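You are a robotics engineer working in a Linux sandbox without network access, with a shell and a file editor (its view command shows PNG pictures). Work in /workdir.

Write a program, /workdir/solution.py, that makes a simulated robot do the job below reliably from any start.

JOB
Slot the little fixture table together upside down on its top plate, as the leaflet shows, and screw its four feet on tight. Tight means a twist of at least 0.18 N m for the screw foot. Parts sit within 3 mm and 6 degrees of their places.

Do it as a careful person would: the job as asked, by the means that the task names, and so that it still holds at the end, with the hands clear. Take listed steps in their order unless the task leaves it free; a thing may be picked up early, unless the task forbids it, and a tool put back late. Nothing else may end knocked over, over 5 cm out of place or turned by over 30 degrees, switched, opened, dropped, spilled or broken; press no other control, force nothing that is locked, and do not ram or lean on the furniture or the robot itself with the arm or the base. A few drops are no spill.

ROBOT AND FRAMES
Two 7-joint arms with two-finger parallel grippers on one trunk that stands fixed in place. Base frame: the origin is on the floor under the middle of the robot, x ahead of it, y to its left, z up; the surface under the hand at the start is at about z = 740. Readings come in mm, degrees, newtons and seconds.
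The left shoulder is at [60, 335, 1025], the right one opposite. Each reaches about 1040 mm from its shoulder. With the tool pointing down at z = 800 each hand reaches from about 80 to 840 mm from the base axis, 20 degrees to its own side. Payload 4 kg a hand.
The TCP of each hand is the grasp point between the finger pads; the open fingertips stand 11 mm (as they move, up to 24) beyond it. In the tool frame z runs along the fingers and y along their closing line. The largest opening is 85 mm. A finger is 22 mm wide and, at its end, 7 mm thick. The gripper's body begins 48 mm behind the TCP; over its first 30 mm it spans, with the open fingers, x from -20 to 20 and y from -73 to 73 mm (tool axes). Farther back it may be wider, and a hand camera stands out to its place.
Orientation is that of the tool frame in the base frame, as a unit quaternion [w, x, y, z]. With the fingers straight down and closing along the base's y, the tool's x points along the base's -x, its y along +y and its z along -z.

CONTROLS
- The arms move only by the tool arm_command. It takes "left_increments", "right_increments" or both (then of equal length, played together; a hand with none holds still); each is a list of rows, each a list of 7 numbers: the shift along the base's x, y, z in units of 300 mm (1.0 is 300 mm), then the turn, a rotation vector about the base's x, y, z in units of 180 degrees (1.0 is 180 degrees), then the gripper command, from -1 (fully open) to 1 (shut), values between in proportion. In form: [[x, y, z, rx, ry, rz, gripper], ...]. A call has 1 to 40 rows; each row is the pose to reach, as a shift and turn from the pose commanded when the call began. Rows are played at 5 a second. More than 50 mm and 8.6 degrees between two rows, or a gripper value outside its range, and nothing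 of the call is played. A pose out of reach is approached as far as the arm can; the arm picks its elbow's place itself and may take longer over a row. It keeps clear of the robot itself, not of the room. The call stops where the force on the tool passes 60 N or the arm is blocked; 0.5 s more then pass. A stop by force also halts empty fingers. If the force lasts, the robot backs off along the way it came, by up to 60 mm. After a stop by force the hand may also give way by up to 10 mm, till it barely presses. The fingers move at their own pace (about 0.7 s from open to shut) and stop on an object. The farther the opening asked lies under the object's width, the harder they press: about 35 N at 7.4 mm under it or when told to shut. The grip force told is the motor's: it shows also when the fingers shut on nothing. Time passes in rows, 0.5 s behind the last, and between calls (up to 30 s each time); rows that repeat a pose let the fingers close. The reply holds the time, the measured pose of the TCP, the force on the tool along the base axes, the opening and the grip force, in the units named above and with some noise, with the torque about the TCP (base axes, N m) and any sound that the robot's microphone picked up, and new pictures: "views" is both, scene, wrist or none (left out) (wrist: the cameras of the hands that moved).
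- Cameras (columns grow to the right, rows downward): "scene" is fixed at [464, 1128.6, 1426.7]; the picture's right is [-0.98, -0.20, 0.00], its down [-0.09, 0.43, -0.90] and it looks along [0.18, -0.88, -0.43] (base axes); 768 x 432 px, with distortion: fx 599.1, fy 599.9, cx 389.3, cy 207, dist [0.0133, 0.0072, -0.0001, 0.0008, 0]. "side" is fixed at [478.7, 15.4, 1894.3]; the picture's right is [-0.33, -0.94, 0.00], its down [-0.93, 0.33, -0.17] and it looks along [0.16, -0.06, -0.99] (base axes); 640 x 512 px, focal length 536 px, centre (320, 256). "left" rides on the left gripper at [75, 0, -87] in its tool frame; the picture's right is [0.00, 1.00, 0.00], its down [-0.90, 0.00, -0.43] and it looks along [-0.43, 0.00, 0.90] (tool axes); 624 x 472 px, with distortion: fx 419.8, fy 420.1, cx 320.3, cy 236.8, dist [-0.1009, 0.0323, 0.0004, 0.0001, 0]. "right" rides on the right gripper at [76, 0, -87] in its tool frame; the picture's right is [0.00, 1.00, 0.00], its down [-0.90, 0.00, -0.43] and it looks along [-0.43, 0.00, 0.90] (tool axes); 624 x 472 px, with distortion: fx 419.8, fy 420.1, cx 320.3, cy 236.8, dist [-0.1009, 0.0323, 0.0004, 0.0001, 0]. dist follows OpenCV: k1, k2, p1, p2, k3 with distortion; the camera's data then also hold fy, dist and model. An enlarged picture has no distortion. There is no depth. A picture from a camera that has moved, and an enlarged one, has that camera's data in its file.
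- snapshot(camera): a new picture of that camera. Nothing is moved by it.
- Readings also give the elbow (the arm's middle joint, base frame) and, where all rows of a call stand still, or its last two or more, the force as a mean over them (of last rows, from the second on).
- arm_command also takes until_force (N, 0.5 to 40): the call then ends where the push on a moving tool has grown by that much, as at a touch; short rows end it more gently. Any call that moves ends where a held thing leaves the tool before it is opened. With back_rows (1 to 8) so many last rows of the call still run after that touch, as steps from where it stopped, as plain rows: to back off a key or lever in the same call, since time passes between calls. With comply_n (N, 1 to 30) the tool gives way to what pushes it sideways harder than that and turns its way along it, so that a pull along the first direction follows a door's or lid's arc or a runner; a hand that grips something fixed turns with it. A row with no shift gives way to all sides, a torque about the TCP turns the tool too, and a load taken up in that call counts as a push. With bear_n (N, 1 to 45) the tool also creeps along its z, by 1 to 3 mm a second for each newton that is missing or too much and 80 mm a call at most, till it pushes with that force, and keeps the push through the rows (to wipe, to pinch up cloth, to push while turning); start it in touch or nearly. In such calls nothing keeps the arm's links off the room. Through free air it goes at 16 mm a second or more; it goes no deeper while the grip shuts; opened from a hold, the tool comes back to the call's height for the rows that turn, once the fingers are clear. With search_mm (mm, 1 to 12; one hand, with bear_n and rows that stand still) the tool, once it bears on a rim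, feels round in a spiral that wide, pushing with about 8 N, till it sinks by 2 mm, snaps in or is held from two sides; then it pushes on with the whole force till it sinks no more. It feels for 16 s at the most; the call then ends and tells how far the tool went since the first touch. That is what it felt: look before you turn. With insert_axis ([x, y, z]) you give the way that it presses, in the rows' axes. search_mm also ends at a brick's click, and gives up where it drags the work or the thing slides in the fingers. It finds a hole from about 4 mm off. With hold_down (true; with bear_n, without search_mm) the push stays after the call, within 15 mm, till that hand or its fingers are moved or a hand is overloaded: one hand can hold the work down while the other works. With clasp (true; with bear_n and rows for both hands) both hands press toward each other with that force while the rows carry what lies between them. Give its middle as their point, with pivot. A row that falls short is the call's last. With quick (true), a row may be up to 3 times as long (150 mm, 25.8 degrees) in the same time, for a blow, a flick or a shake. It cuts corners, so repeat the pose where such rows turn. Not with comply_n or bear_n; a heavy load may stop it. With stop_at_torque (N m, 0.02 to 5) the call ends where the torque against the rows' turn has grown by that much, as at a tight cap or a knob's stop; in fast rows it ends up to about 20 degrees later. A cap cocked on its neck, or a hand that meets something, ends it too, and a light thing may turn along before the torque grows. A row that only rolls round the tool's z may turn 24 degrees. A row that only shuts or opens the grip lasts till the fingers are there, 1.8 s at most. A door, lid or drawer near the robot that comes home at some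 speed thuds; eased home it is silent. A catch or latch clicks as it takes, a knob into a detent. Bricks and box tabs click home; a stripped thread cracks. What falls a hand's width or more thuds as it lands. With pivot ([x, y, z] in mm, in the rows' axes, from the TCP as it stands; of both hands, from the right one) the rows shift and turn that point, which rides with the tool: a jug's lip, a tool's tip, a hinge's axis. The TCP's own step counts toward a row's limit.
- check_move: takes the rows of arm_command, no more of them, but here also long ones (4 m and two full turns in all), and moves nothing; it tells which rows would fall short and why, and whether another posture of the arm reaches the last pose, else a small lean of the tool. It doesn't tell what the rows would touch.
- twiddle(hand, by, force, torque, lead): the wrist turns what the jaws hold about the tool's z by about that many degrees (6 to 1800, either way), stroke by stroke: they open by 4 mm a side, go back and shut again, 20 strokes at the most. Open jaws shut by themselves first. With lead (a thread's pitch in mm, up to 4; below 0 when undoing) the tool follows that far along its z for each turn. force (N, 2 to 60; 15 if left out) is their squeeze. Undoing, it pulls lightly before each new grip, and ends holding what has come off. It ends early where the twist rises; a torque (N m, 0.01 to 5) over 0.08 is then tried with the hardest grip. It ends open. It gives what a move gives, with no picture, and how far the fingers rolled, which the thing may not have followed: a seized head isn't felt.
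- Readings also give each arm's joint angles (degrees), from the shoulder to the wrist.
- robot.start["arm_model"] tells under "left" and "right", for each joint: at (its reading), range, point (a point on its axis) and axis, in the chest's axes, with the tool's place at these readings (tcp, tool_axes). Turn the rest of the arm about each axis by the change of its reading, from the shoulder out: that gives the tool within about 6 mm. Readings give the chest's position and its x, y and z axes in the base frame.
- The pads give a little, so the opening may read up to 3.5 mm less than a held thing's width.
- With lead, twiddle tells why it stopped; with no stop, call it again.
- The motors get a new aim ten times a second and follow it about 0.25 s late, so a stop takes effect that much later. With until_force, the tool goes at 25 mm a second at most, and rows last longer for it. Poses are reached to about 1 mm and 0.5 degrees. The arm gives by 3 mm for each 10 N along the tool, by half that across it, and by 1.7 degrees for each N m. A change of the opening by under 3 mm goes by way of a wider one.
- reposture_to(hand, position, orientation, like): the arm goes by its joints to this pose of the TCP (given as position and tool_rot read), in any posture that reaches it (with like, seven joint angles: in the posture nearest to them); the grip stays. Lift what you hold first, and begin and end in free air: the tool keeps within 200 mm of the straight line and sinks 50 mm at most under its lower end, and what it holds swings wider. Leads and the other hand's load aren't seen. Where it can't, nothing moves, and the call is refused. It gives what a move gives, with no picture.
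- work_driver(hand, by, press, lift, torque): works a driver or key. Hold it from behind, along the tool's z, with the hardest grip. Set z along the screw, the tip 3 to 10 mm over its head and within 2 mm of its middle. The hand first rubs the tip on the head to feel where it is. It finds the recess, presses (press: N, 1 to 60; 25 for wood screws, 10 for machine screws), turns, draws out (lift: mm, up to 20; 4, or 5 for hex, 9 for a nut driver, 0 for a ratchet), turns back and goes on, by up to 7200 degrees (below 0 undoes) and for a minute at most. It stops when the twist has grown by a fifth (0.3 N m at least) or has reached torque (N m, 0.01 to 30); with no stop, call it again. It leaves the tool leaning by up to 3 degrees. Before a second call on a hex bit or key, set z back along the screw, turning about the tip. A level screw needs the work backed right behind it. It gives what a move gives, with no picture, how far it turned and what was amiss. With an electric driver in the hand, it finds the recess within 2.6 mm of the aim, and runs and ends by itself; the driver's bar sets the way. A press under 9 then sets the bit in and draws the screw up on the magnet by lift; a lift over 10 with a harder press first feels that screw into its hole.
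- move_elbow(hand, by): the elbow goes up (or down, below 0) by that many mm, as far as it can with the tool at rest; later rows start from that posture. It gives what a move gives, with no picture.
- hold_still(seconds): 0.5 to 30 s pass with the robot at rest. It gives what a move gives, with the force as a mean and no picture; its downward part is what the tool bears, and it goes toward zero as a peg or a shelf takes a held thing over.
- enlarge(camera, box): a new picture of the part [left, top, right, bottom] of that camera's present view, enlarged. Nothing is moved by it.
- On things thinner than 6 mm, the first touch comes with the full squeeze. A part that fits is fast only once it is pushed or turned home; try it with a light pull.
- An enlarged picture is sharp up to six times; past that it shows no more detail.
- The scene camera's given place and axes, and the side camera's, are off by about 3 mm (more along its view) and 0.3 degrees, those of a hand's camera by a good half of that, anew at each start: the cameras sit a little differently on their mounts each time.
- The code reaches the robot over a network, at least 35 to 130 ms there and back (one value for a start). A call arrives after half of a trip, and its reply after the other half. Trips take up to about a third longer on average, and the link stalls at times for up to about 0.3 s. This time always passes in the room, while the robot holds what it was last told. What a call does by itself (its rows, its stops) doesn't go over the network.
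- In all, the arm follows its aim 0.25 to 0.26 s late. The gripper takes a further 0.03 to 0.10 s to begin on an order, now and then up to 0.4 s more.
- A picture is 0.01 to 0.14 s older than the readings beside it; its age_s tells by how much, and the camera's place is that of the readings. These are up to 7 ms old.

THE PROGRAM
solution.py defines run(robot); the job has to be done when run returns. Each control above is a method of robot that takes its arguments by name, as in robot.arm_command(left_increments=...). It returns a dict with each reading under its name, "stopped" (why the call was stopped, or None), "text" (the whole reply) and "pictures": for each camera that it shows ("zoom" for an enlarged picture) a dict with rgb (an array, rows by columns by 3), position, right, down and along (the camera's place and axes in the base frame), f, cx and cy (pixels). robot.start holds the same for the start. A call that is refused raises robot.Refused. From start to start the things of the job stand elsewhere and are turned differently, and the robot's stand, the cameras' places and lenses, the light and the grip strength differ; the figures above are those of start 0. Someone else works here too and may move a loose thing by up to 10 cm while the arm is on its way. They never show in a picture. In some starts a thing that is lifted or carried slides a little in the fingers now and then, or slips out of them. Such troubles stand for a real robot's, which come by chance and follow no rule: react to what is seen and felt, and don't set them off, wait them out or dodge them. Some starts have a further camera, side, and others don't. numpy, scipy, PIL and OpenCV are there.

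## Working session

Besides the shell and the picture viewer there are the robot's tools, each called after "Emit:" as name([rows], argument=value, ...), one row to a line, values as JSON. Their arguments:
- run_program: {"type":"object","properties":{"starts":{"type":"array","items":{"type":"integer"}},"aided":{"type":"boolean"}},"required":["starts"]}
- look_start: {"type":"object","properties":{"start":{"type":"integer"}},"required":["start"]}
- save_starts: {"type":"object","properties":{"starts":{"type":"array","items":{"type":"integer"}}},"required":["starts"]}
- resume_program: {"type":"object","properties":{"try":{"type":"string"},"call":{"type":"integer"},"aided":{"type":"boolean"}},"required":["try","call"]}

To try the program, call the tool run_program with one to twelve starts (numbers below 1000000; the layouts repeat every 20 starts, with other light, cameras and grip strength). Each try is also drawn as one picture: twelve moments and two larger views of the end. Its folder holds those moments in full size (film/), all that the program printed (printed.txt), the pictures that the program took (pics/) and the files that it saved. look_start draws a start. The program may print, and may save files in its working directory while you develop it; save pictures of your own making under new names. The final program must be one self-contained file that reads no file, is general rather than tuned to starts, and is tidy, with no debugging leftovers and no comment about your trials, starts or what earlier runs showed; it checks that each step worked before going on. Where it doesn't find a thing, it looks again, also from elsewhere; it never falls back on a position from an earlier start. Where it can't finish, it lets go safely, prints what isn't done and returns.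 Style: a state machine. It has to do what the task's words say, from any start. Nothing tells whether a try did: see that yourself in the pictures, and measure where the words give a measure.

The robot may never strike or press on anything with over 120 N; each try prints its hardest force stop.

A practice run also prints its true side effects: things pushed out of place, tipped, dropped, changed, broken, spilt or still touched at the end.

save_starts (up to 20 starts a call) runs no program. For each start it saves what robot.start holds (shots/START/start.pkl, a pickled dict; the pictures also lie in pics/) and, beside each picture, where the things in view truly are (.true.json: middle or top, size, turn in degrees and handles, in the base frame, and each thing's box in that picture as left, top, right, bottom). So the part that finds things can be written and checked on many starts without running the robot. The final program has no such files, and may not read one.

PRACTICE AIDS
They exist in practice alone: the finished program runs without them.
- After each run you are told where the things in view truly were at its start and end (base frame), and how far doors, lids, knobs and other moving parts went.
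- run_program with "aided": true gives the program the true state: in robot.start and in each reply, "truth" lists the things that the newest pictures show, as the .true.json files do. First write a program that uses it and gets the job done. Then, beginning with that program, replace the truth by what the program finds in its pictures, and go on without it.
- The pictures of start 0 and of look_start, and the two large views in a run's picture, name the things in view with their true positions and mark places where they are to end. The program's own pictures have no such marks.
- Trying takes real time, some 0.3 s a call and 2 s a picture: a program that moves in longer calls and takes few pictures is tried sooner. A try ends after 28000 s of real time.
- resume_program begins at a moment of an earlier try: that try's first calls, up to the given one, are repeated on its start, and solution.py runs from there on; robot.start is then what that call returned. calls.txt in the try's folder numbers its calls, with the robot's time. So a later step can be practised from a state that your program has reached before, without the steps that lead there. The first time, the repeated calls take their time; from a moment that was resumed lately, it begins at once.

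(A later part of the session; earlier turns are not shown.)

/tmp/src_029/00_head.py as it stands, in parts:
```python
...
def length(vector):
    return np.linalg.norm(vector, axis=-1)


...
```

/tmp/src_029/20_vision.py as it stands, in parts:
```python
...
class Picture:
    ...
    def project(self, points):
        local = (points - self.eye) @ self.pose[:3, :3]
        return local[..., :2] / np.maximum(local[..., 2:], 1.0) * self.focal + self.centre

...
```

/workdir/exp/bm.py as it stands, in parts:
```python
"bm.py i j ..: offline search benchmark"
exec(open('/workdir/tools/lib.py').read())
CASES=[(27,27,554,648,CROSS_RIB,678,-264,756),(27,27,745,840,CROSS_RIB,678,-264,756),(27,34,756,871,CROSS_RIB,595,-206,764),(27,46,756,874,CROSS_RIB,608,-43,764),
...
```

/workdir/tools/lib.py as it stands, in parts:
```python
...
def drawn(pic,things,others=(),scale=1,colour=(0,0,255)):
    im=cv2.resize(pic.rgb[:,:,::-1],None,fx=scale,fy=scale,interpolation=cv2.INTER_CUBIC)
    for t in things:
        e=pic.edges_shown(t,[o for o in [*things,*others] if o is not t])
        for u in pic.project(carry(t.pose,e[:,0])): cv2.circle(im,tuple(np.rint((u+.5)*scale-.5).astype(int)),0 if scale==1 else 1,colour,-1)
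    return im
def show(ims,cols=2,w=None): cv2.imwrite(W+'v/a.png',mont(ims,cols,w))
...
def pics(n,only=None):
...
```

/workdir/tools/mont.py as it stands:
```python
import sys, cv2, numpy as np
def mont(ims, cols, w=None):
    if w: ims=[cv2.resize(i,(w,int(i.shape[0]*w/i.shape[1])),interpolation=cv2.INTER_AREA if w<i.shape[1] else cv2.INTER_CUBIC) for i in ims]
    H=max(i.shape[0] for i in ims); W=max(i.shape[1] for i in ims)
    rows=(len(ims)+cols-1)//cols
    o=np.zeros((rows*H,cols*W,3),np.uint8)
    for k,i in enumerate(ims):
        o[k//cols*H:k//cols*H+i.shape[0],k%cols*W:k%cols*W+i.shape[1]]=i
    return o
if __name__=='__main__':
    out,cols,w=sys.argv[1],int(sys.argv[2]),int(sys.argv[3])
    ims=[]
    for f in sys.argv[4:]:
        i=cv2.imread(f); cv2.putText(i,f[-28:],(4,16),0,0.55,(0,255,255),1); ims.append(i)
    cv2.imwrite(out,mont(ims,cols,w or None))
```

Emit:
run_program(starts=[60,61,64,70,72,75,78,68])

```text
start 60: the program ran to its end; ended at 2195 s after 1482 calls; force stops 0; side effects: none; picture: runs/029_start60/film.png
truly, at the start (base frame, mm): long rib middle [680.0, 200.0, 775.0], turned 0.0 degrees; long rib middle [680.0, 165.0, 775.0], turned 0.0 degrees; long rib middle [680.0, 130.0, 775.0], turned 0.0 degrees; long rib middle [680.0, 96.0, 775.0], turned 0.0 degrees; cross rib middle [635.0, -315.0, 774.0], turned 0.0 degrees; cross rib middle [635.0, -350.0, 774.0], turned 0.0 degrees; cross rib middle [635.0, -385.0, 774.0], turned 0.0 degrees; cross rib middle [635.0, -420.0, 774.0], turned 0.0 degrees; cross rib middle [635.0, -455.0, 774.0], turned 0.0 degrees; stub leg middle [907.0, 209.0, 789.0], turned -133.0 degrees; stub leg middle [745.0, 6.0, 761.0], turned -173.0 degrees; stub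 leg middle [793.0, 75.0, 790.0], turned 91.0 degrees; stub leg middle [726.0, 348.0, 789.0], turned 8.0 degrees; tie bar middle [773.0, -385.0, 762.0], turned -90.0 degrees; tie bar middle [827.0, -385.0, 762.0], turned -90.0 degrees; screw foot middle [606.0, -593.0, 749.0], turned 87.0 degrees
truly, at the end (base frame, mm): long rib middle [619.0, -110.0, 761.0], turned -90.0 degrees; long rib middle [748.0, -109.0, 761.0], turned -90.0 degrees; long rib middle [655.0, -110.0, 761.0], turned -90.0 degrees; long rib middle [783.0, -109.0, 761.0], turned 90.0 degrees; cross rib middle [701.0, 23.0, 764.0], turned 0.0 degrees; cross rib middle [701.0, -12.0, 764.0], turned 1.0 degrees; cross rib middle [701.0, -109.0, 764.0], turned 0.0 degrees; cross rib middle [702.0, -206.0, 764.0], turned 0.0 degrees; cross rib middle [702.0, -242.0, 764.0], turned 0.0 degrees; stub leg middle [636.0, 4.0, 795.0], turned -2.0 degrees; stub leg middle [766.0, -223.0, 795.0], turned -1.0 degrees; stub leg middle [637.0, -225.0, 795.0], turned 88.0 degrees; stub leg middle [766.0, 6.0, 795.0], turned -1.0 degrees; tie bar middle [702.0, -224.0, 829.0], turned -179.0 degrees; tie bar middle [702.0, 6.0, 829.0], turned 2.0 degrees; screw foot middle [766.0, -223.0, 841.0], turned -125.0 degrees
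filled 19 setbacks 0 t 2195.3 real 3246 cpu 434

start 61: the program ran to its end; ended at 2677 s after 1720 calls; force stops 0; side effects: none; picture: runs/029_start61/film.png
truly, at the start (base frame, mm): long rib middle [672.0, 396.0, 775.0], turned 2.0 degrees; long rib middle [674.0, 361.0, 775.0], turned 2.0 degrees; long rib middle [675.0, 326.0, 775.0], turned 2.0 degrees; long rib middle [676.0, 291.0, 775.0], turned 2.0 degrees; cross rib middle [635.0, -165.0, 774.0], turned 0.0 degrees; cross rib middle [635.0, -200.0, 774.0], turned 0.0 degrees; cross rib middle [635.0, -235.0, 774.0], turned 0.0 degrees; cross rib middle [635.0, -270.0, 774.0], turned 0.0 degrees; cross rib middle [635.0, -305.0, 774.0], turned 0.0 degrees; stub leg middle [563.0, 195.0, 789.0], turned -148.0 degrees; stub leg middle [751.0, 176.0, 761.0], turned -5.0 degrees; stub leg middle [496.0, 458.0, 789.0], turned 146.0 degrees; stub leg middle [595.0, 436.0, 801.0], turned 15.0 degrees; tie bar middle [773.0, -235.0, 762.0], turned -90.0 degrees; tie bar middle [827.0, -235.0, 762.0], turned -90.0 degrees; screw foot middle [502.0, -368.0, 749.0], turned 73.0 degrees
truly, at the end (base frame, mm): long rib middle [748.0, 39.0, 761.0], turned -90.0 degrees; long rib middle [655.0, 39.0, 761.0], turned -90.0 degrees; long rib middle [619.0, 40.0, 761.0], turned -90.0 degrees; long rib middle [783.0, 39.0, 761.0], turned -90.0 degrees; cross rib middle [703.0, 172.0, 764.0], turned 180.0 degrees; cross rib middle [702.0, 136.0, 764.0], turned 0.0 degrees; cross rib middle [702.0, 39.0, 764.0], turned 0.0 degrees; cross rib middle [701.0, -57.0, 764.0], turned 0.0 degrees; cross rib middle [701.0, -93.0, 764.0], turned 0.0 degrees; stub leg middle [766.0, 155.0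, 795.0], turned -91.0 degrees; stub leg middle [765.0, -75.0, 795.0], turned 178.0 degrees; stub leg middle [638.0, 154.0, 795.0], turned 178.0 degrees; stub leg middle [636.0, -75.0, 795.0], turned -3.0 degrees; tie bar middle [701.0, -76.0, 829.0], turned -179.0 degrees; tie bar middle [703.0, 153.0, 829.0], turned 1.0 degrees; screw foot middle [765.0, -75.0, 841.0], turned 160.0 degrees
filled 19 setbacks 0 t 2677.4 real 4129 cpu 666

start 64: the program ran to its end; ended at 3247 s after 2112 calls; force stops 0; side effects: none; picture: runs/029_start64/film.png
truly, at the start (base frame, mm): long rib middle [680.0, 307.0, 775.0], turned 1.0 degrees; long rib middle [680.0, 272.0, 775.0], turned 1.0 degrees; long rib middle [681.0, 237.0, 775.0], turned 1.0 degrees; long rib middle [681.0, 202.0, 775.0], turned 1.0 degrees; cross rib middle [608.0, -250.0, 774.0], turned 8.0 degrees; cross rib middle [612.0, -285.0, 774.0], turned 8.0 degrees; cross rib middle [617.0, -319.0, 774.0], turned 8.0 degrees; cross rib middle [621.0, -354.0, 774.0], turned 8.0 degrees; cross rib middle [626.0, -389.0, 774.0], turned 8.0 degrees; stub leg middle [527.0, 162.0, 755.0], turned 74.0 degrees; stub leg middle [845.0, 128.0, 789.0], turned 125.0 degrees; stub leg middle [655.0, 455.0, 789.0], turned 72.0 degrees; stub leg middle [555.0, 343.0, 801.0], turned -8.0 degrees; tie bar middle [754.0, -301.0, 762.0], turned -82.0 degrees; tie bar middle [807.0, -294.0, 762.0], turned -82.0 degrees; screw foot middle [623.0, -142.0, 755.0], turned -92.0 degrees
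truly, at the end (base frame, mm): long rib middle [652.0, -8.0, 761.0], turned -90.0 degrees; long rib middle [617.0, -9.0, 761.0], turned -90.0 degrees; long rib middle [746.0, -7.0, 761.0], turned -90.0 degrees; long rib middle [782.0, -7.0, 761.0], turned -90.0 degrees; cross rib middle [699.0, 89.0, 764.0], turned 1.0 degrees; cross rib middle [699.0, -8.0, 764.0], turned 1.0 degrees; cross rib middle [700.0, -105.0, 764.0], turned 1.0 degrees; cross rib middle [698.0, 125.0, 764.0], turned -179.0 degrees; cross rib middle [700.0, -140.0, 764.0], turned 1.0 degrees; stub leg middle [634.0, 106.0, 795.0], turned 89.0 degrees; stub leg middle [765.0, -121.0, 795.0], turned 89.0 degrees; stub leg middle [635.0, -124.0, 795.0], turned -92.0 degrees; stub leg middle [763.0, 108.0, 795.0], turned 0.0 degrees; tie bar middle [701.0, -123.0, 829.0], turned -179.0 degrees; tie bar middle [697.0, 106.0, 829.0], turned 1.0 degrees; screw foot middle [763.0, 108.0, 841.0], turned -81.0 degrees
filled 19 setbacks 0 t 3247.1 real 5089 cpu 732

start 70: the program ran to its end; ended at 3169 s after 2027 calls; force stops 0; side effects: none; picture: runs/029_start70/film.png
truly, at the start (base frame, mm): long rib middle [680.0, 250.0, 775.0], turned 0.0 degrees; long rib middle [680.0, 215.0, 775.0], turned 0.0 degrees; long rib middle [680.0, 180.0, 775.0], turned 0.0 degrees; long rib middle [680.0, 146.0, 775.0], turned 0.0 degrees; cross rib middle [643.0, -269.0, 774.0], turned -1.0 degrees; cross rib middle [642.0, -304.0, 774.0], turned -1.0 degrees; cross rib middle [641.0, -339.0, 774.0], turned -1.0 degrees; cross rib middle [640.0, -374.0, 774.0], turned -1.0 degrees; cross rib middle [639.0, -409.0, 774.0], turned -1.0 degrees; stub leg middle [632.0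, 389.0, 789.0], turned 106.0 degrees; stub leg middle [624.0, 122.0, 789.0], turned -178.0 degrees; stub leg middle [783.0, 48.0, 795.0], turned -130.0 degrees; stub leg middle [840.0, 393.0, 789.0], turned -14.0 degrees; tie bar middle [779.0, -342.0, 762.0], turned -91.0 degrees; tie bar middle [833.0, -343.0, 762.0], turned -91.0 degrees; screw foot middle [556.0, -448.0, 761.0], turned -158.0 degrees
truly, at the end (base frame, mm): long rib middle [652.0, -59.0, 761.0], turned -90.0 degrees; long rib middle [617.0, -59.0, 761.0], turned -90.0 degrees; long rib middle [746.0, -58.0, 761.0], turned -90.0 degrees; long rib middle [781.0, -57.0, 761.0], turned -90.0 degrees; cross rib middle [698.0, 74.0, 764.0], turned 1.0 degrees; cross rib middle [698.0, 38.0, 764.0], turned 1.0 degrees; cross rib middle [699.0, -58.0, 764.0], turned 1.0 degrees; cross rib middle [699.0, -155.0, 764.0], turned 1.0 degrees; cross rib middle [700.0, -191.0, 764.0], turned 1.0 degrees; stub leg middle [635.0, -174.0, 795.0], turned 88.0 degrees; stub leg middle [763.0, 57.0, 795.0], turned 89.0 degrees; stub leg middle [764.0, -172.0, 795.0], turned 178.0 degrees; stub leg middle [634.0, 55.0, 795.0], turned 179.0 degrees; tie bar middle [699.0, -174.0, 829.0], turned -179.0 degrees; tie bar middle [697.0, 56.0, 829.0], turned 1.0 degrees; screw foot middle [634.0, 55.0, 841.0], turned -47.0 degrees
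filled 19 setbacks 0 t 3169.2 real 4760 cpu 792

start 72: the program ran to its end; ended at 3091 s after 1936 calls; force stops 0; side effects: none; picture: runs/029_start72/film.png
truly, at the start (base frame, mm): long rib middle [680.0, 250.0, 775.0], turned 0.0 degrees; long rib middle [680.0, 215.0, 775.0], turned 0.0 degrees; long rib middle [680.0, 180.0, 775.0], turned 0.0 degrees; long rib middle [680.0, 146.0, 775.0], turned 0.0 degrees; cross rib middle [614.0, -281.0, 774.0], turned -2.0 degrees; cross rib middle [613.0, -316.0, 774.0], turned -2.0 degrees; cross rib middle [612.0, -351.0, 774.0], turned -2.0 degrees; cross rib middle [611.0, -386.0, 774.0], turned -2.0 degrees; cross rib middle [610.0, -421.0, 774.0], turned -2.0 degrees; stub leg middle [547.0, 433.0, 755.0], turned 31.0 degrees; stub leg middle [691.0, 118.0, 787.0], turned -90.0 degrees; stub leg middle [527.0, 396.0, 789.0], turned 6.0 degrees; stub leg middle [604.0, 64.0, 795.0], turned 113.0 degrees; tie bar middle [750.0, -354.0, 762.0], turned -92.0 degrees; tie bar middle [804.0, -356.0, 762.0], turned -92.0 degrees; screw foot middle [812.0, -510.0, 761.0], turned -175.0 degrees
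truly, at the end (base frame, mm): long rib middle [653.0, -59.0, 761.0], turned -90.0 degrees; long rib middle [618.0, -60.0, 761.0], turned -90.0 degrees; long rib middle [747.0, -58.0, 761.0], turned -90.0 degrees; long rib middle [782.0, -57.0, 761.0], turned -90.0 degrees; cross rib middle [699.0, 38.0, 764.0], turned 1.0 degrees; cross rib middle [700.0, -58.0, 764.0], turned 1.0 degrees; cross rib middle [699.0, 74.0, 764.0], turned -179.0 degrees; cross rib middle [701.0, -155.0, 764.0], turned 1.0 degrees; cross rib middle [701.0, -191.0, 764.0], turned 1.0 degrees; stub leg middle [634.0, 55.0, 795.0], turned 179.0 degrees; stub leg middle [636.0, -174.0, 795.0], turned -92.0 degrees; stub leg middle [763.0, 58.0, 795.0], turned 0.0 degrees; stub leg middle [765.0, -172.0, 795.0], turned -1.0 degrees; tie bar middle [701.0, -173.0, 829.0], turned -179.0 degrees; tie bar middle [699.0, 56.0, 829.0], turned 2.0 degrees; screw foot middle [763.0, 58.0, 841.0], turned -31.0 degrees
filled 19 setbacks 0 t 3090.5 real 5154 cpu 1060

start 75: the program ran to its end; ended at 3149 s after 2067 calls; force stops 0; side effects: none; picture: runs/029_start75/film.png
truly, at the start (base frame, mm): long rib middle [699.0, 335.0, 775.0], turned 8.0 degrees; long rib middle [703.0, 300.0, 775.0], turned 8.0 degrees; long rib middle [708.0, 266.0, 775.0], turned 8.0 degrees; long rib middle [712.0, 231.0, 775.0], turned 8.0 degrees; cross rib middle [605.0, -250.0, 774.0], turned 3.0 degrees; cross rib middle [607.0, -285.0, 774.0], turned 3.0 degrees; cross rib middle [608.0, -320.0, 774.0], turned 3.0 degrees; cross rib middle [610.0, -355.0, 774.0], turned 3.0 degrees; cross rib middle [611.0, -390.0, 774.0], turned 3.0 degrees; stub leg middle [500.0, 339.0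, 789.0], turned 77.0 degrees; stub leg middle [773.0, 115.0, 795.0], turned 136.0 degrees; stub leg middle [910.0, 315.0, 789.0], turned 84.0 degrees; stub leg middle [598.0, 378.0, 801.0], turned -41.0 degrees; tie bar middle [746.0, -314.0, 762.0], turned -87.0 degrees; tie bar middle [800.0, -312.0, 762.0], turned -87.0 degrees; screw foot middle [708.0, -493.0, 752.0], turned 83.0 degrees
truly, at the end (base frame, mm): long rib middle [595.0, -11.0, 761.0], turned -90.0 degrees; long rib middle [689.0, -11.0, 761.0], turned -90.0 degrees; long rib middle [560.0, -11.0, 761.0], turned -90.0 degrees; long rib middle [724.0, -11.0, 761.0], turned -90.0 degrees; cross rib middle [642.0, 87.0, 764.0], turned 0.0 degrees; cross rib middle [642.0, 122.0, 764.0], turned 0.0 degrees; cross rib middle [642.0, -10.0, 764.0], turned 0.0 degrees; cross rib middle [642.0, -107.0, 764.0], turned 0.0 degrees; cross rib middle [642.0, -143.0, 764.0], turned 0.0 degrees; stub leg middle [578.0, 105.0, 795.0], turned 90.0 degrees; stub leg middle [707.0, 104.0, 795.0], turned 177.0 degrees; stub leg middle [706.0, -125.0, 795.0], turned -1.0 degrees; stub leg middle [577.0, -125.0, 795.0], turned 177.0 degrees; tie bar middle [642.0, -125.0, 829.0], turned -179.0 degrees; tie bar middle [642.0, 104.0, 829.0], turned 0.0 degrees; screw foot middle [575.0, 50.0, 762.0], turned -87.0 degrees
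filled 18 setbacks 9 t 3148.9 real 4776 cpu 1127

start 78: the program ran to its end; ended at 3816 s after 2386 calls; force stops 0; side effects: none; picture: runs/029_start78/film.png
truly, at the start (base frame, mm): long rib middle [672.0, 325.0, 775.0], turned 5.0 degrees; long rib middle [675.0, 290.0, 775.0], turned 5.0 degrees; long rib middle [678.0, 255.0, 775.0], turned 5.0 degrees; long rib middle [681.0, 220.0, 775.0], turned 5.0 degrees; cross rib middle [635.0, -215.0, 774.0], turned 0.0 degrees; cross rib middle [635.0, -250.0, 774.0], turned 0.0 degrees; cross rib middle [635.0, -285.0, 774.0], turned 0.0 degrees; cross rib middle [635.0, -320.0, 774.0], turned 0.0 degrees; cross rib middle [635.0, -355.0, 774.0], turned 0.0 degrees; stub leg middle [812.0, 416.0, 801.0], turned 96.0 degrees; stub leg middle [574.0, 136.0, 789.0], turned 63.0 degrees; stub leg middle [689.0, 61.0, 795.0], turned -126.0 degrees; stub leg middle [531.0, 358.0, 801.0], turned -99.0 degrees; tie bar middle [773.0, -285.0, 762.0], turned -90.0 degrees; tie bar middle [827.0, -285.0, 762.0], turned -90.0 degrees; screw foot middle [532.0, -137.0, 749.0], turned 26.0 degrees
truly, at the end (base frame, mm): long rib middle [653.0, -7.0, 761.0], turned -90.0 degrees; long rib middle [617.0, -8.0, 761.0], turned 90.0 degrees; long rib middle [747.0, -7.0, 761.0], turned -90.0 degrees; long rib middle [782.0, -6.0, 761.0], turned -90.0 degrees; cross rib middle [700.0, 90.0, 764.0], turned 1.0 degrees; cross rib middle [700.0, 125.0, 764.0], turned 1.0 degrees; cross rib middle [700.0, -7.0, 764.0], turned 0.0 degrees; cross rib middle [700.0, -104.0, 764.0], turned 1.0 degrees; cross rib middle [700.0, -139.0, 764.0], turned 1.0 degrees; stub leg middle [635.0, -122.0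, 795.0], turned -2.0 degrees; stub leg middle [635.0, 107.0, 795.0], turned -1.0 degrees; stub leg middle [764.0, 108.0, 795.0], turned -91.0 degrees; stub leg middle [765.0, -121.0, 795.0], turned -2.0 degrees; tie bar middle [701.0, -122.0, 829.0], turned -179.0 degrees; tie bar middle [700.0, 106.0, 829.0], turned 1.0 degrees; screw foot middle [765.0, -121.0, 841.0], turned 78.0 degrees
filled 19 setbacks 0 t 3816.0 real 5623 cpu 1292

start 68: the program ran to its end; ended at 3057 s after 2106 calls; force stops 0; side effects: table leg on the floor; picture: runs/029_start68/film.png
truly, at the start (base frame, mm): long rib middle [671.0, 237.0, 775.0], turned 2.0 degrees; long rib middle [672.0, 202.0, 775.0], turned 2.0 degrees; long rib middle [673.0, 167.0, 775.0], turned 2.0 degrees; long rib middle [674.0, 132.0, 775.0], turned 2.0 degrees; cross rib middle [635.0, -265.0, 774.0], turned 0.0 degrees; cross rib middle [635.0, -300.0, 774.0], turned 0.0 degrees; cross rib middle [635.0, -335.0, 774.0], turned 0.0 degrees; cross rib middle [635.0, -370.0, 774.0], turned 0.0 degrees; cross rib middle [635.0, -405.0, 774.0], turned 0.0 degrees; stub leg middle [668.0, 298.0, 801.0], turned -70.0 degrees; stub leg middle [513.0, 37.0, 755.0], turned -92.0 degrees; stub leg middle [527.0, 289.0, 801.0], turned 127.0 degrees; stub leg middle [790.0, 385.0, 789.0], turned -133.0 degrees; tie bar middle [773.0, -335.0, 762.0], turned -90.0 degrees; tie bar middle [827.0, -335.0, 762.0], turned -90.0 degrees; screw foot middle [572.0, -530.0, 749.0], turned -35.0 degrees
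truly, at the end (base frame, mm): long rib middle [539.0, -60.0, 761.0], turned -90.0 degrees; long rib middle [573.0, -60.0, 761.0], turned -90.0 degrees; long rib middle [668.0, -60.0, 761.0], turned -90.0 degrees; long rib middle [703.0, -60.0, 761.0], turned -90.0 degrees; cross rib middle [621.0, 72.0, 764.0], turned -180.0 degrees; cross rib middle [621.0, 36.0, 764.0], turned 0.0 degrees; cross rib middle [621.0, -60.0, 764.0], turned 0.0 degrees; cross rib middle [621.0, -158.0, 764.0], turned 180.0 degrees; cross rib middle [621.0, -193.0, 764.0], turned 0.0 degrees; stub leg middle [686.0, 55.0, 795.0], turned -90.0 degrees; stub leg middle [556.0, -175.0, 795.0], turned 0.0 degrees; stub leg middle [-177.0, 476.0, 15.0], turned -43.0 degrees; stub leg middle [686.0, -175.0, 795.0], turned 90.0 degrees; tie bar middle [773.0, -335.0, 762.0], turned -90.0 degrees; tie bar middle [827.0, -335.0, 762.0], turned -90.0 degrees; screw foot middle [572.0, -530.0, 749.0], turned -35.0 degrees
filled 12 setbacks 8 t 3057.1 real 4475 cpu 1344
```

```bash
cd /workdir; tools/torq 29 | cut -c1-130; for s in 60 61 64 70 72 75 78 68; do echo "== $s"; awk '/^   #/{n=$1} /Setback|DROP|PLAN drag/&&!/test drop/{print n,$0}' runs/029_start$s/log.txt | sed -E 's/([0-9])\.[0-9]/\1/g' | cut -c1-100 | uniq -f1 | head -16; done
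```

```text
60 [(0.32, 0.37, 28), (0.29, 0.3, 25), (0.35, 0.35, 27), (0.38, 0.45, 29)] ['0.7', '0.3', '-0.6', '0.7'] (21, 'push_back #1475')
61 [(0.32, 0.32, 25), (0.36, 0.36, 27), (0.39, 0.39, 31), (0.32, 0.32, 25)] ['-0.3', '0.8', '-0.3', '-0.7'] (20, 'push_back #1712'
64 [(0.3, 0.3, 25), (0.35, 0.35, 26), (0.31, 0.32, 33), (0.35, 0.35, 26)] ['0.1', '0.6', '0.4', '0.3'] (22, 'push_back #2101')
68 [] [] (14, 'drag #603')
70 [(0.33, 0.33, 26), (0.33, 0.33, 33), (0.41, 0.41, 28), (0.29, 0.3, 28)] ['0.6', '1.6', '0.6', '0.8'] (20, 'push_back #2021')
72 [(0.35, 0.35, 32), (0.41, 0.41, 30), (0.38, 0.38, 29), (0.35, 0.41, 30)] ['-0.5', '0.5', '-0.8', '-0.2'] (19, 'push_back #1929'
75 [(0.45, 0.45, 26), (0.32, 0.32, 31), (0.36, 0.43, 27)] ['0.1', '0.4', '-0.3'] (13, 'drag #1896')
78 [(0.38, 0.38, 29), (0.36, 0.36, 26), (0.4, 0.4, 26), (0.29, 0.33, 26)] ['0.4', '1.3', '-1.1', '-0.3'] (22, 'push_back #2379')
== 60
#238   DROP long rib [679 -61 827 y-69 t4>-52]
#553   DROP cross rib [600 -40 868 y0]
#783   DROP stub leg [704 137 859 y98]
#934   DROP tie bar [598 -226 870 y0]
#1041   DROP screw foot [605 -592 847 y2]
== 61
#368   DROP long rib [666 303 829 y-5]
#582   DROP cross rib [633 -165 828 y0]
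#798   DROP stub leg [695 155 842 y90]
#954   DROP tie bar [713 -168 870 y52 t2>63]
#1195   DROP screw foot [694 155 872 y-90]
#1384 Setback: the screw foot slipped out of the right hand.
== 64
#153 Setback: the left hand has not got hold of the screw foot.
#491   DROP long rib [661 229 829 y-13]
#624   DROP cross rib [621 -352 870 y7]
#906   DROP stub leg [596 -527 858 y-76]
#1162   DROP tie bar [755 -302 825 y98]
#1299   DROP screw foot [657 -360 873 y97]
#1809 Setback: the screw foot does not take on its stud.
== 70
#362   DROP long rib [667 -59 787 y-89]
#650   DROP cross rib [637 -213 828 y-1]
#737   PLAN drag cross rib [638 -229 742 y179 t90>-91] right [637 -232 770 y60 t165>60] [168.  28.  
#841 Setback: the right hand has no clear way.
#1040   DROP stub leg [838 393 943 y75]
#1176   PLAN drag stub leg [852 181 754 y49 t90>81] left [848 186 796 y-45 t150>-45] [-60. 244.   0.
#1351   DROP tie bar [778 -344 827 y89]
#1791 Setback: the right hand met something on its way to the screw foot.
#1859   DROP screw foot [554 -182 913 y171]
== 72
#406   DROP long rib [562 -15 830 y-76]
#608   DROP cross rib [611 -347 843 y-2]
#896   DROP stub leg [624 185 861 y3]
#1154   DROP tie bar [681 -81 911 y149 t1>116]
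#1394 Setback: the left hand has not got hold of the screw foot.
#1481   DROP screw foot [681 110 874 y92]
== 75
#356   DROP long rib [624 107 830 y-48]
#593   DROP cross rib [613 -264 869 y2]
#812   DROP stub leg [701 188 858 y90]
#1004   DROP tie bar [697 -228 872 y50]
#1473   DROP screw foot [578 103 895 y90]
#1574 Setback: no screw foot is to be seen.
#1816   PLAN drag screw foot [574 56 762 y1 t90>180] right [574 53 805 y90 t165>90] [  4. -56.   0.]
#1888   PLAN drag screw foot [574 33 762 y0 t90>179] left [574 30 805 y-90 t165>90] [ 0. 36.  0.]
#1954   PLAN drag screw foot [575 32 762 y91 t90>-179] left [576 29 805 y-75 t165>105] [ 0. 36.  0.]
#2059 Setback: no hand can take the screw foot.
== 78
#152 Setback: the screw foot slipped out of the right hand.
#443   DROP long rib [628 174 830 y-31]
#670 Setback: the cross rib slipped out of the right hand.
#794   DROP cross rib [638 -22 827 y-0]
#1036   DROP stub leg [572 470 841 y90]
#1123 Setback: the stub leg slipped out of the left hand.
#1309   PLAN drag stub leg [638 159 754 y-0 t90>-4] left [637 161 795 y-60 t165>-60] [168. -16.   0.
#1399 Setback: the stub leg slipped out of the left hand.
#1580   DROP tie bar [678 29 871 y161 t1>67]
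#1890 Setback: the right hand has not got hold of the screw foot.
#1974   DROP screw foot [685 -288 872 y-100]
#2065 Setback: the screw foot slipped out of the right hand.
== 68
#242   DROP long rib [668 -25 869 y-75 t1>-70]
#308 Setback: the long rib slipped out of the left hand.
#536   DROP cross rib [624 -212 866 y0]
#599   PLAN drag cross rib [622 -214 758 y-1 t1>85] right [617 -210 802 y150 t150>-30] [164.  36.   
#670   PLAN drag cross rib [796 -216 745 y5 t90>95] right [794 -217 773 y15 t165>15] [-4. 40.  0.]
#866 Setback: the cross rib slipped out of the right hand.
#992 Setback: the stub leg slipped out of the left hand.
#1127   DROP stub leg [527 289 854 y39]
#1263 Setback: the stub leg slipped out of the right hand.
#1387 Setback: no stub leg is to be seen.
```

```bash
cd /workdir; cat > tools/pre <<'E'
#!/bin/bash
# pre RUN START PATTERN LINES [nth]: the log before a match
f=/workdir/runs/$(printf %03d $1)_start$2/log.txt; n=$(grep -n -E "$3" $f | sed -n "${5:-1}p" | cut -d: -f1)
sed -n "$((n-$4)),$((n+${6:-0}))p" $f | grep -v picture | sed -E 's/ J \[[^]]*\] s-?[0-9]+//; s/ real.*//; s/ +/ /g; s/stopped in row [0-9]+ \(\w+ hand\)//' | cut -c1-150
E
chmod +x tools/pre; for s in 64 72 78; do tools/pre 29 $s "not got hold" 16 | grep -v -E "^ #[0-9]+ . t[0-9]+ n=([3-9]|1[0-9])"; awk '/not got hold/{f=1} f&&/SEARCH screw/{print; exit}' runs/029_start$s/log.txt | cut -c1-200; echo; done; tools/pre 29 70 "met something" 9;  awk '/met something/{f=1} f&&/SEARCH screw|PLAN/{print; if(++c>1) exit}' runs/029_start70/log.txt | cut -c1-200
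```

```text
 #140 r t222 n=2 [ 763. -427.4 779.5] F [0 0 0] Tz 0.02 w 52.2
 part screw foot True 0.80 0.82 [ 1.5 0.4 -0. -0. 0. 0. ]
STATE choose #142 seat 0 t224
 PLAN screw foot [517.6 -107.2 750.0 y147] left grasp [0.5 -2.0 18.4 y105 t168>105] c0.3 rest [652.0 372.0 762.0 y165]
STATE fetch #142 seat 0 t224
 part screw foot True 0.87 0.87 [ 0.2 0.2 -0. -0. -0. 0. ]
 #150 l t238 until_=9 n=13 [ 517.7 -104.3 768.3] F [1 0 0] Tz 0.02 w 52.4
 #151 l t239 n=2 [ 517.7 -104.4 768.5] F [ 1 0 -1] Tz 0.03 w 0.0
 #152 l t241 n=2 [ 517.7 -104.4 768.5] F [ 0 -1 0] Tz -0.03 w 51.5
Setback: the left hand has not got hold of the screw foot.
  SEARCH screw foot [521.4 -163.0 750.0 y61] 0.80>0.80*1.00 [716.8 -483.8 756.4 y-65 t45>-87] 0.74>0.74*0.97 | next (997 588 0.34>0.34*1.00) (914 -318 0.50>0.77*0.94)

 part screw foot True 0.73 0.73 [ 0.1 1.7 0. 0. -0. 0. ]
STATE choose #1381 seat 16 t2081
 PLAN screw foot [684.1 165.7 762.0 y-165] left grasp [0.0 0.0 16.6 y150 t180>150] c0.0 seat
STATE fetch #1381 seat 16 t2081
 part screw foot True 0.81 0.81 [ 0.1 -0.1 -0. 0. -0. -0. ]
 #1391 l t2100 until_=9 n=14 [683.9 167.2 777.9] F [0 0 0] Tz 0.01 w 52.2
 #1392 l t2101 n=2 [684. 167.1 778. ] F [0 1 0] Tz 0.01 w 0.0
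 #1393 l t2103 n=2 [684. 167.1 778. ] F [0 0 1] Tz -0.01 w 51.9
Setback: the left hand has not got hold of the screw foot.
  SEARCH screw foot [672.2 217.6 762.0 y96] 0.73>0.73*1.00 [491.8 -491.0 756.7 y4 t90>6] 0.69>0.73*1.00 | next (549 -12 0.58>0.73*1.00) (711 -146 0.48>0.56*0.69)

 #1878 l t2968 n=2 [705.6 105. 860.5] F [1 0 0] Tz -0.04 w 52.0
 seated 16 True 0.72 [0.1 0.1 1.3 0. 1.5 0. ]
STATE choose #1881 seat 16 t2970
 PLAN screw foot [685.5 -459.0 756.7 y-89 t53>-97] right grasp [0.0 0.0 16.6 y180 t180>0] c0.0 seat
STATE fetch #1881 seat 17 t2970
 part screw foot True 0.85 0.84 [-0.1 0. -0. -0. 0. 3.2]
 #1887 r t2980 until_=9 n=14 [ 679.8 -510.3 795.7] F [0 0 0] Tz 0.01 w 52.1 right hand out of reach, approached as far as the arm can: row 3 (row 3: j
 #1888 r t2982 n=2 [ 679.3 -511. 795.7] F [0 0 0] Tz -0.04 w 0.1
 #1889 r t2984 n=2 [ 679.3 -511. 795.7] F [0 0 0] Tz 0.03 w 51.8
Setback: the right hand has not got hold of the screw foot.
  SEARCH screw foot [685.6 -458.9 756.4 y78 t57>-90] 0.84>0.84*1.00 | next (606 54 0.57>0.57*0.80)

 PLAN screw foot [556.1 -449.0 762.0 y119] right grasp [0.0 0.0 16.6 y-120 t180>60] c0.0 seat
STATE fetch #1781 seat 18 t2787
 #1783 l t2790 n=9 [462.3 297.9 979. ] F [0 0 0] Tz -0.03 w 85.1
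 #1785 l t2793 n=8 [ 399.6 498.7 1002.5] F [0 0 0] Tz 0.0 w 85.1
 #1787 r t2796 n=7 [ 555.9 -356.9 862.7] F [0 1 0] Tz -0.01 w 51.9
 #1789 r t2798 n=6 [ 554.2 -448.9 839.1] F [ 0 -1 0] Tz 0.0 w 51.9
 part screw foot True 0.85 0.85 [ 0.2 -0.1 -0. -0. -0. 0. ]
 #1791 r t2801 until_=9 n=13 [ 559. -449.1 787.4] F [ 0 -1 2] Tz 0.0 w 51.9 : touch
Setback: the right hand met something on its way to the screw foot.
  SEARCH screw foot [556.4 -449.5 762.0 y160] 0.70>0.73*1.00 | next (582 -9 0.56>0.58*0.79) (549 -8 0.56>0.62*0.76)
  PLAN screw foot [556.4 -449.5 762.0 y160] right grasp [0.0 0.0 16.6 y-120 t180>60] c0.0 seat
```

```bash
cd /workdir; tools/pre 29 64 "does not take" 105 1 | grep -v -E "table True" | head -48
```

```text
 hold 0.58 0.58 0.59 [ 0. -0. -0.3 -0. 0. 0. ]
 #1700 r t2538 until_=5 n=8 [578.4 103.5 873.5] F [-2 1 0] Tz -0.02 w 32.8 : touch
 #1701 r t2542 stop_a=0.15 n=11 [575.7 106.1 873.5] F [ 0 -2 4] Tz 0.05 w 32.8
 hold 0.57 0.67 [-6.2 0. -1. 0. -0. 0. ]
 #1704 r t2543 n=3 [573.5 107.6 889.3] F [0 0 0] Tz 0.0 w 32.8
 #1706 l t2546 n=10 [456.9 387.2 992. ] F [-1 0 0] Tz 0.01 w 84.7
 #1708 l t2549 n=10 [ 399.8 500.5 1001.7] F [ 1 1 -1] Tz -0.04 w 84.7
 #1709 r t2551 by=300 [573.5 107.6 889.5] F [0 0 0] Tz -0.03 w 32.8
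 #1711 r t2554 n=11 [574.3 107.4 889.4] F [ 0 0 -1] Tz 0.0 w 32.8
 #1713 r t2557 n=11 [574.4 106.7 891.9] F [1 0 0] Tz -0.01 w 32.8
 #1715 r t2560 n=10 [574. 106.9 892.8] F [0 0 0] Tz 0.0 w 32.8
 #1717 l t2562 n=10 [472.8 355.2 987.2] F [0 0 1] Tz -0.01 w 84.7
 #1719 l t2565 n=10 [528.8 242.7 978.6] F [0 0 1] Tz 0.04 w 84.7
 hold 0.58 0.61 0.61 [ 0.5 -0. -0.5 -0. 0. -0. ]
 #1722 r t2567 until_=9 n=4 [575.3 106.2 877.9] F [ 0 -1 -1] Tz 0.01 w 32.8
 hold 0.62 0.56 0.59 [ 0.6 -0. -0.5 -0. 0. 0. ]
 #1725 r t2569 until_=5 n=8 [575.4 105.3 874. ] F [ 0 0 -1] Tz -0.02 w 32.8 : touch
 #1726 r t2586 bear_n=5 search=3 n=2 [574.8 107.2 873.8] F [ 2 -1 4] Tz 0.01 w 32.8 the right tool went since the first touch: [0.1, 2.2, 0.0]
 #1727 r t2591 stop_a=0.15 n=11 [572. 103.9 872. ] F [-6 -1 8] Tz 0.0 w 32.8
 hold 0.67 0.66 [-0. -0. 0.1 -0. -0. 0. ]
 #1730 r t2592 n=3 [573.8 103.2 887.8] F [1 0 1] Tz -0.03 w 32.8
 #1732 l t2595 n=10 [456.9 387. 990.3] F [0 0 0] Tz -0.01 w 84.7
 #1734 l t2598 n=10 [400.5 500.1 999.5] F [ 0 0 -1] Tz 0.0 w 84.7
 #1735 r t2600 by=300 [573.9 103.2 887.5] F [ 0 1 -1] Tz 0.01 w 32.8
 #1737 r t2603 n=11 [574.9 103.9 888.4] F [ 0 -1 0] Tz -0.01 w 32.8
 #1739 r t2606 n=11 [575. 104.8 890.7] F [0 0 0] Tz 0.01 w 32.8
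 #1741 r t2608 n=10 [575.6 105.6 890.8] F [ 0 0 -1] Tz 0.0 w 32.8
 #1743 l t2611 n=10 [473.6 354.2 986.8] F [0 0 0] Tz 0.01 w 84.7
 #1745 l t2614 n=10 [530.3 242.2 975.6] F [-1 -2 -1] Tz 0.01 w 84.7
 hold 0.57 0.65 0.61 [-0.1 -0. -0.3 0. 0. 0. ]
 #1748 r t2616 until_=9 n=4 [575. 106.4 876.5] F [-1 -1 -1] Tz -0.03 w 32.8
 hold 0.64 0.64 0.61 [-0.1 -0. 0.2 -0. 0. -0. ]
 #1751 r t2618 until_=5 n=7 [575.7 106.6 874.1] F [0 1 0] Tz -0.02 w 32.8 : touch
 #1752 r t2635 bear_n=5 search=3 n=2 [577.3 106.4 873.8] F [ 2 -1 4] Tz 0.02 w 32.8 the right tool went since the first touch: [1.3, -0.3, -0.4]
 #1753 r t2639 stop_a=0.15 n=11 [571.3 104.6 871.8] F [-4 -4 9] Tz 0.02 w 32.8
 hold 0.65 0.68 [-0.7 0. 0.8 0. -0. 0. ]
 #1756 r t2641 n=3 [572.8 105.2 885.9] F [ 0 -1 0] Tz 0.01 w 32.8
 #1758 l t2644 n=10 [457.7 387.7 989.9] F [0 1 0] Tz -0.02 w 84.7
 #1760 l t2646 n=10 [ 400.2 499.2 1000.3] F [ 0 -1 0] Tz 0.03 w 84.7
 #1761 r t2648 by=300 [572.8 105.2 886.1] F [0 0 0] Tz -0.03 w 32.8
 #1763 r t2651 n=11 [572.9 105. 887.4] F [-1 0 0] Tz -0.01 w 32.8
 #1764 r t2653 by=300 [572.8 104.9 887.5] F [-1 0 -1] Tz -0.03 w 32.8
 #1766 r t2656 n=11 [574. 106.9 891.7] F [1 0 0] Tz 0.03 w 32.8
 #1768 r t2658 n=10 [574.6 107.5 893.4] F [ 0 1 -1] Tz -0.03 w 32.8
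 #1770 l t2661 n=10 [473. 355.6 987.8] F [0 0 0] Tz -0.04 w 84.7
 #1772 l t2664 n=10 [530.2 244.6 978.6] F [0 0 0] Tz -0.01 w 84.7
 hold 0.58 0.64 0.62 [ 0.4 -0. -0.4 0. -0. 0. ]
 #1775 r t2666 until_=9 n=4 [574.4 106.8 878.2] F [0 0 0] Tz 0.02 w 32.8
```

```bash
cd /workdir; tools/pre 29 64 "does not take" 128 | head -24 | grep -E "PLAN|hold|part|until"; echo; tools/pre 29 64 "does not take" 0 1 50 | grep -E "STATE|PLAN|hold|until|bear|stop_a"; cat > /tmp/p.py <<'E'
exec(open('/workdir/tools/lib.py').read())
P=pics((29,64),[1698,1699,1720,1721,1728,1729,1746,1747]); ims=[]
for n,p in P.items():
    L=p.bench.loads[0]; c=L.middle-8*Z; h=int(42*p.focal/length(p.eye-c)); u=p.project(c).astype(int)
    p.rgb=np.uint8(255*(p.rgb/255)**.6); im=cv2.copyMakeBorder(drawn(p,[L]),h,h,h,h,0)[u[1]:u[1]+2*h,u[0]:u[0]+2*h]; im=cv2.resize(im,(300,300),interpolation=cv2.INTER_CUBIC); cv2.putText(im,str(n),(4,20),0,.7,(0,255,255),2); ims.append(im)
show(ims[::2]+ims[1::2],4)
E
python3 /tmp/p.py
```

```text
 hold 0.51 0.52 0.52 [ 1.2 -0. -1.6 -0. -0. -0. ]
 #1694 r t2534 until_=9 n=5 [577.8 103.4 880.8] F [ 0 0 -1] Tz -0.03 w 32.8
 hold 0.55 0.58 0.58 [ 2. -0.1 -1.1 -0. -0. -0. ]
 #1697 r t2535 until_=9 n=2 [579.7 104.1 880.2] F [1 1 0] Tz 0.02 w 32.8
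 hold 0.58 0.58 0.59 [ 0. -0. -0.3 -0. 0. 0. ]
 #1700 r t2538 until_=5 n=8 [578.4 103.5 873.5] F [-2 1 0] Tz -0.02 w 32.8 : touch
 hold 0.57 0.67 [-6.2 0. -1. 0. -0. 0. ]

STATE recover #1809 seat 18 t2739
STATE deliver #1809 seat 18 t2739
STATE start_thread #1809 seat 18 t2739
 hold 0.55 0.64 0.61 [ 5.9 0. -6.1 -0. -0. -0. ]
 #1827 r t2764 until_=9 n=6 [578.6 105. 873.7] F [-1 0 3] Tz 0.0 w 32.8
 hold 0.61 0.61 0.61 [-0.1 -0. -0.1 -0. 0. 0. ]
 #1830 r t2766 until_=5 n=8 [578.8 104. 873.8] F [-2 0 1] Tz 0.01 w 32.8 : touch
 #1831 r t2770 stop_a=0.15 n=11 [575.6 106. 873.5] F [-1 0 6] Tz -0.01 w 32.8
 hold 0.55 0.67 [-5.7 0. 6.1 0. -0. 0. ]
 hold 0.60 0.64 0.57 [ 0.8 -0. -1. -0. -0. -0. ]
 #1852 r t2796 until_=9 n=4 [575. 105.7 877.7] F [0 2 0] Tz -0.04 w 32.8
 hold 0.60 0.62 0.65 [ 0.3 -0. 0. -0. 0. -0. ]
 #1855 r t2799 until_=5 n=8 [575.2 106. 874.1] F [-1 -1 1] Tz 0.0 w 32.8 : touch
 #1856 r t2816 bear_n=5 search=3 n=2 [576. 103.5 873.4] F [-1 -2 4] Tz 0.04 w 32.8 the right tool went since the first touch: [0.5, -2.8, -0.8]
 #1857 r t2820 stop_a=0.15 n=11 [577.2 107.1 873. ] F [ 1 -2 9] Tz -0.01 w 32.8
 hold 0.68 0.69 [-0.2 -0. 0.2 -0. 0. -0. ]
```

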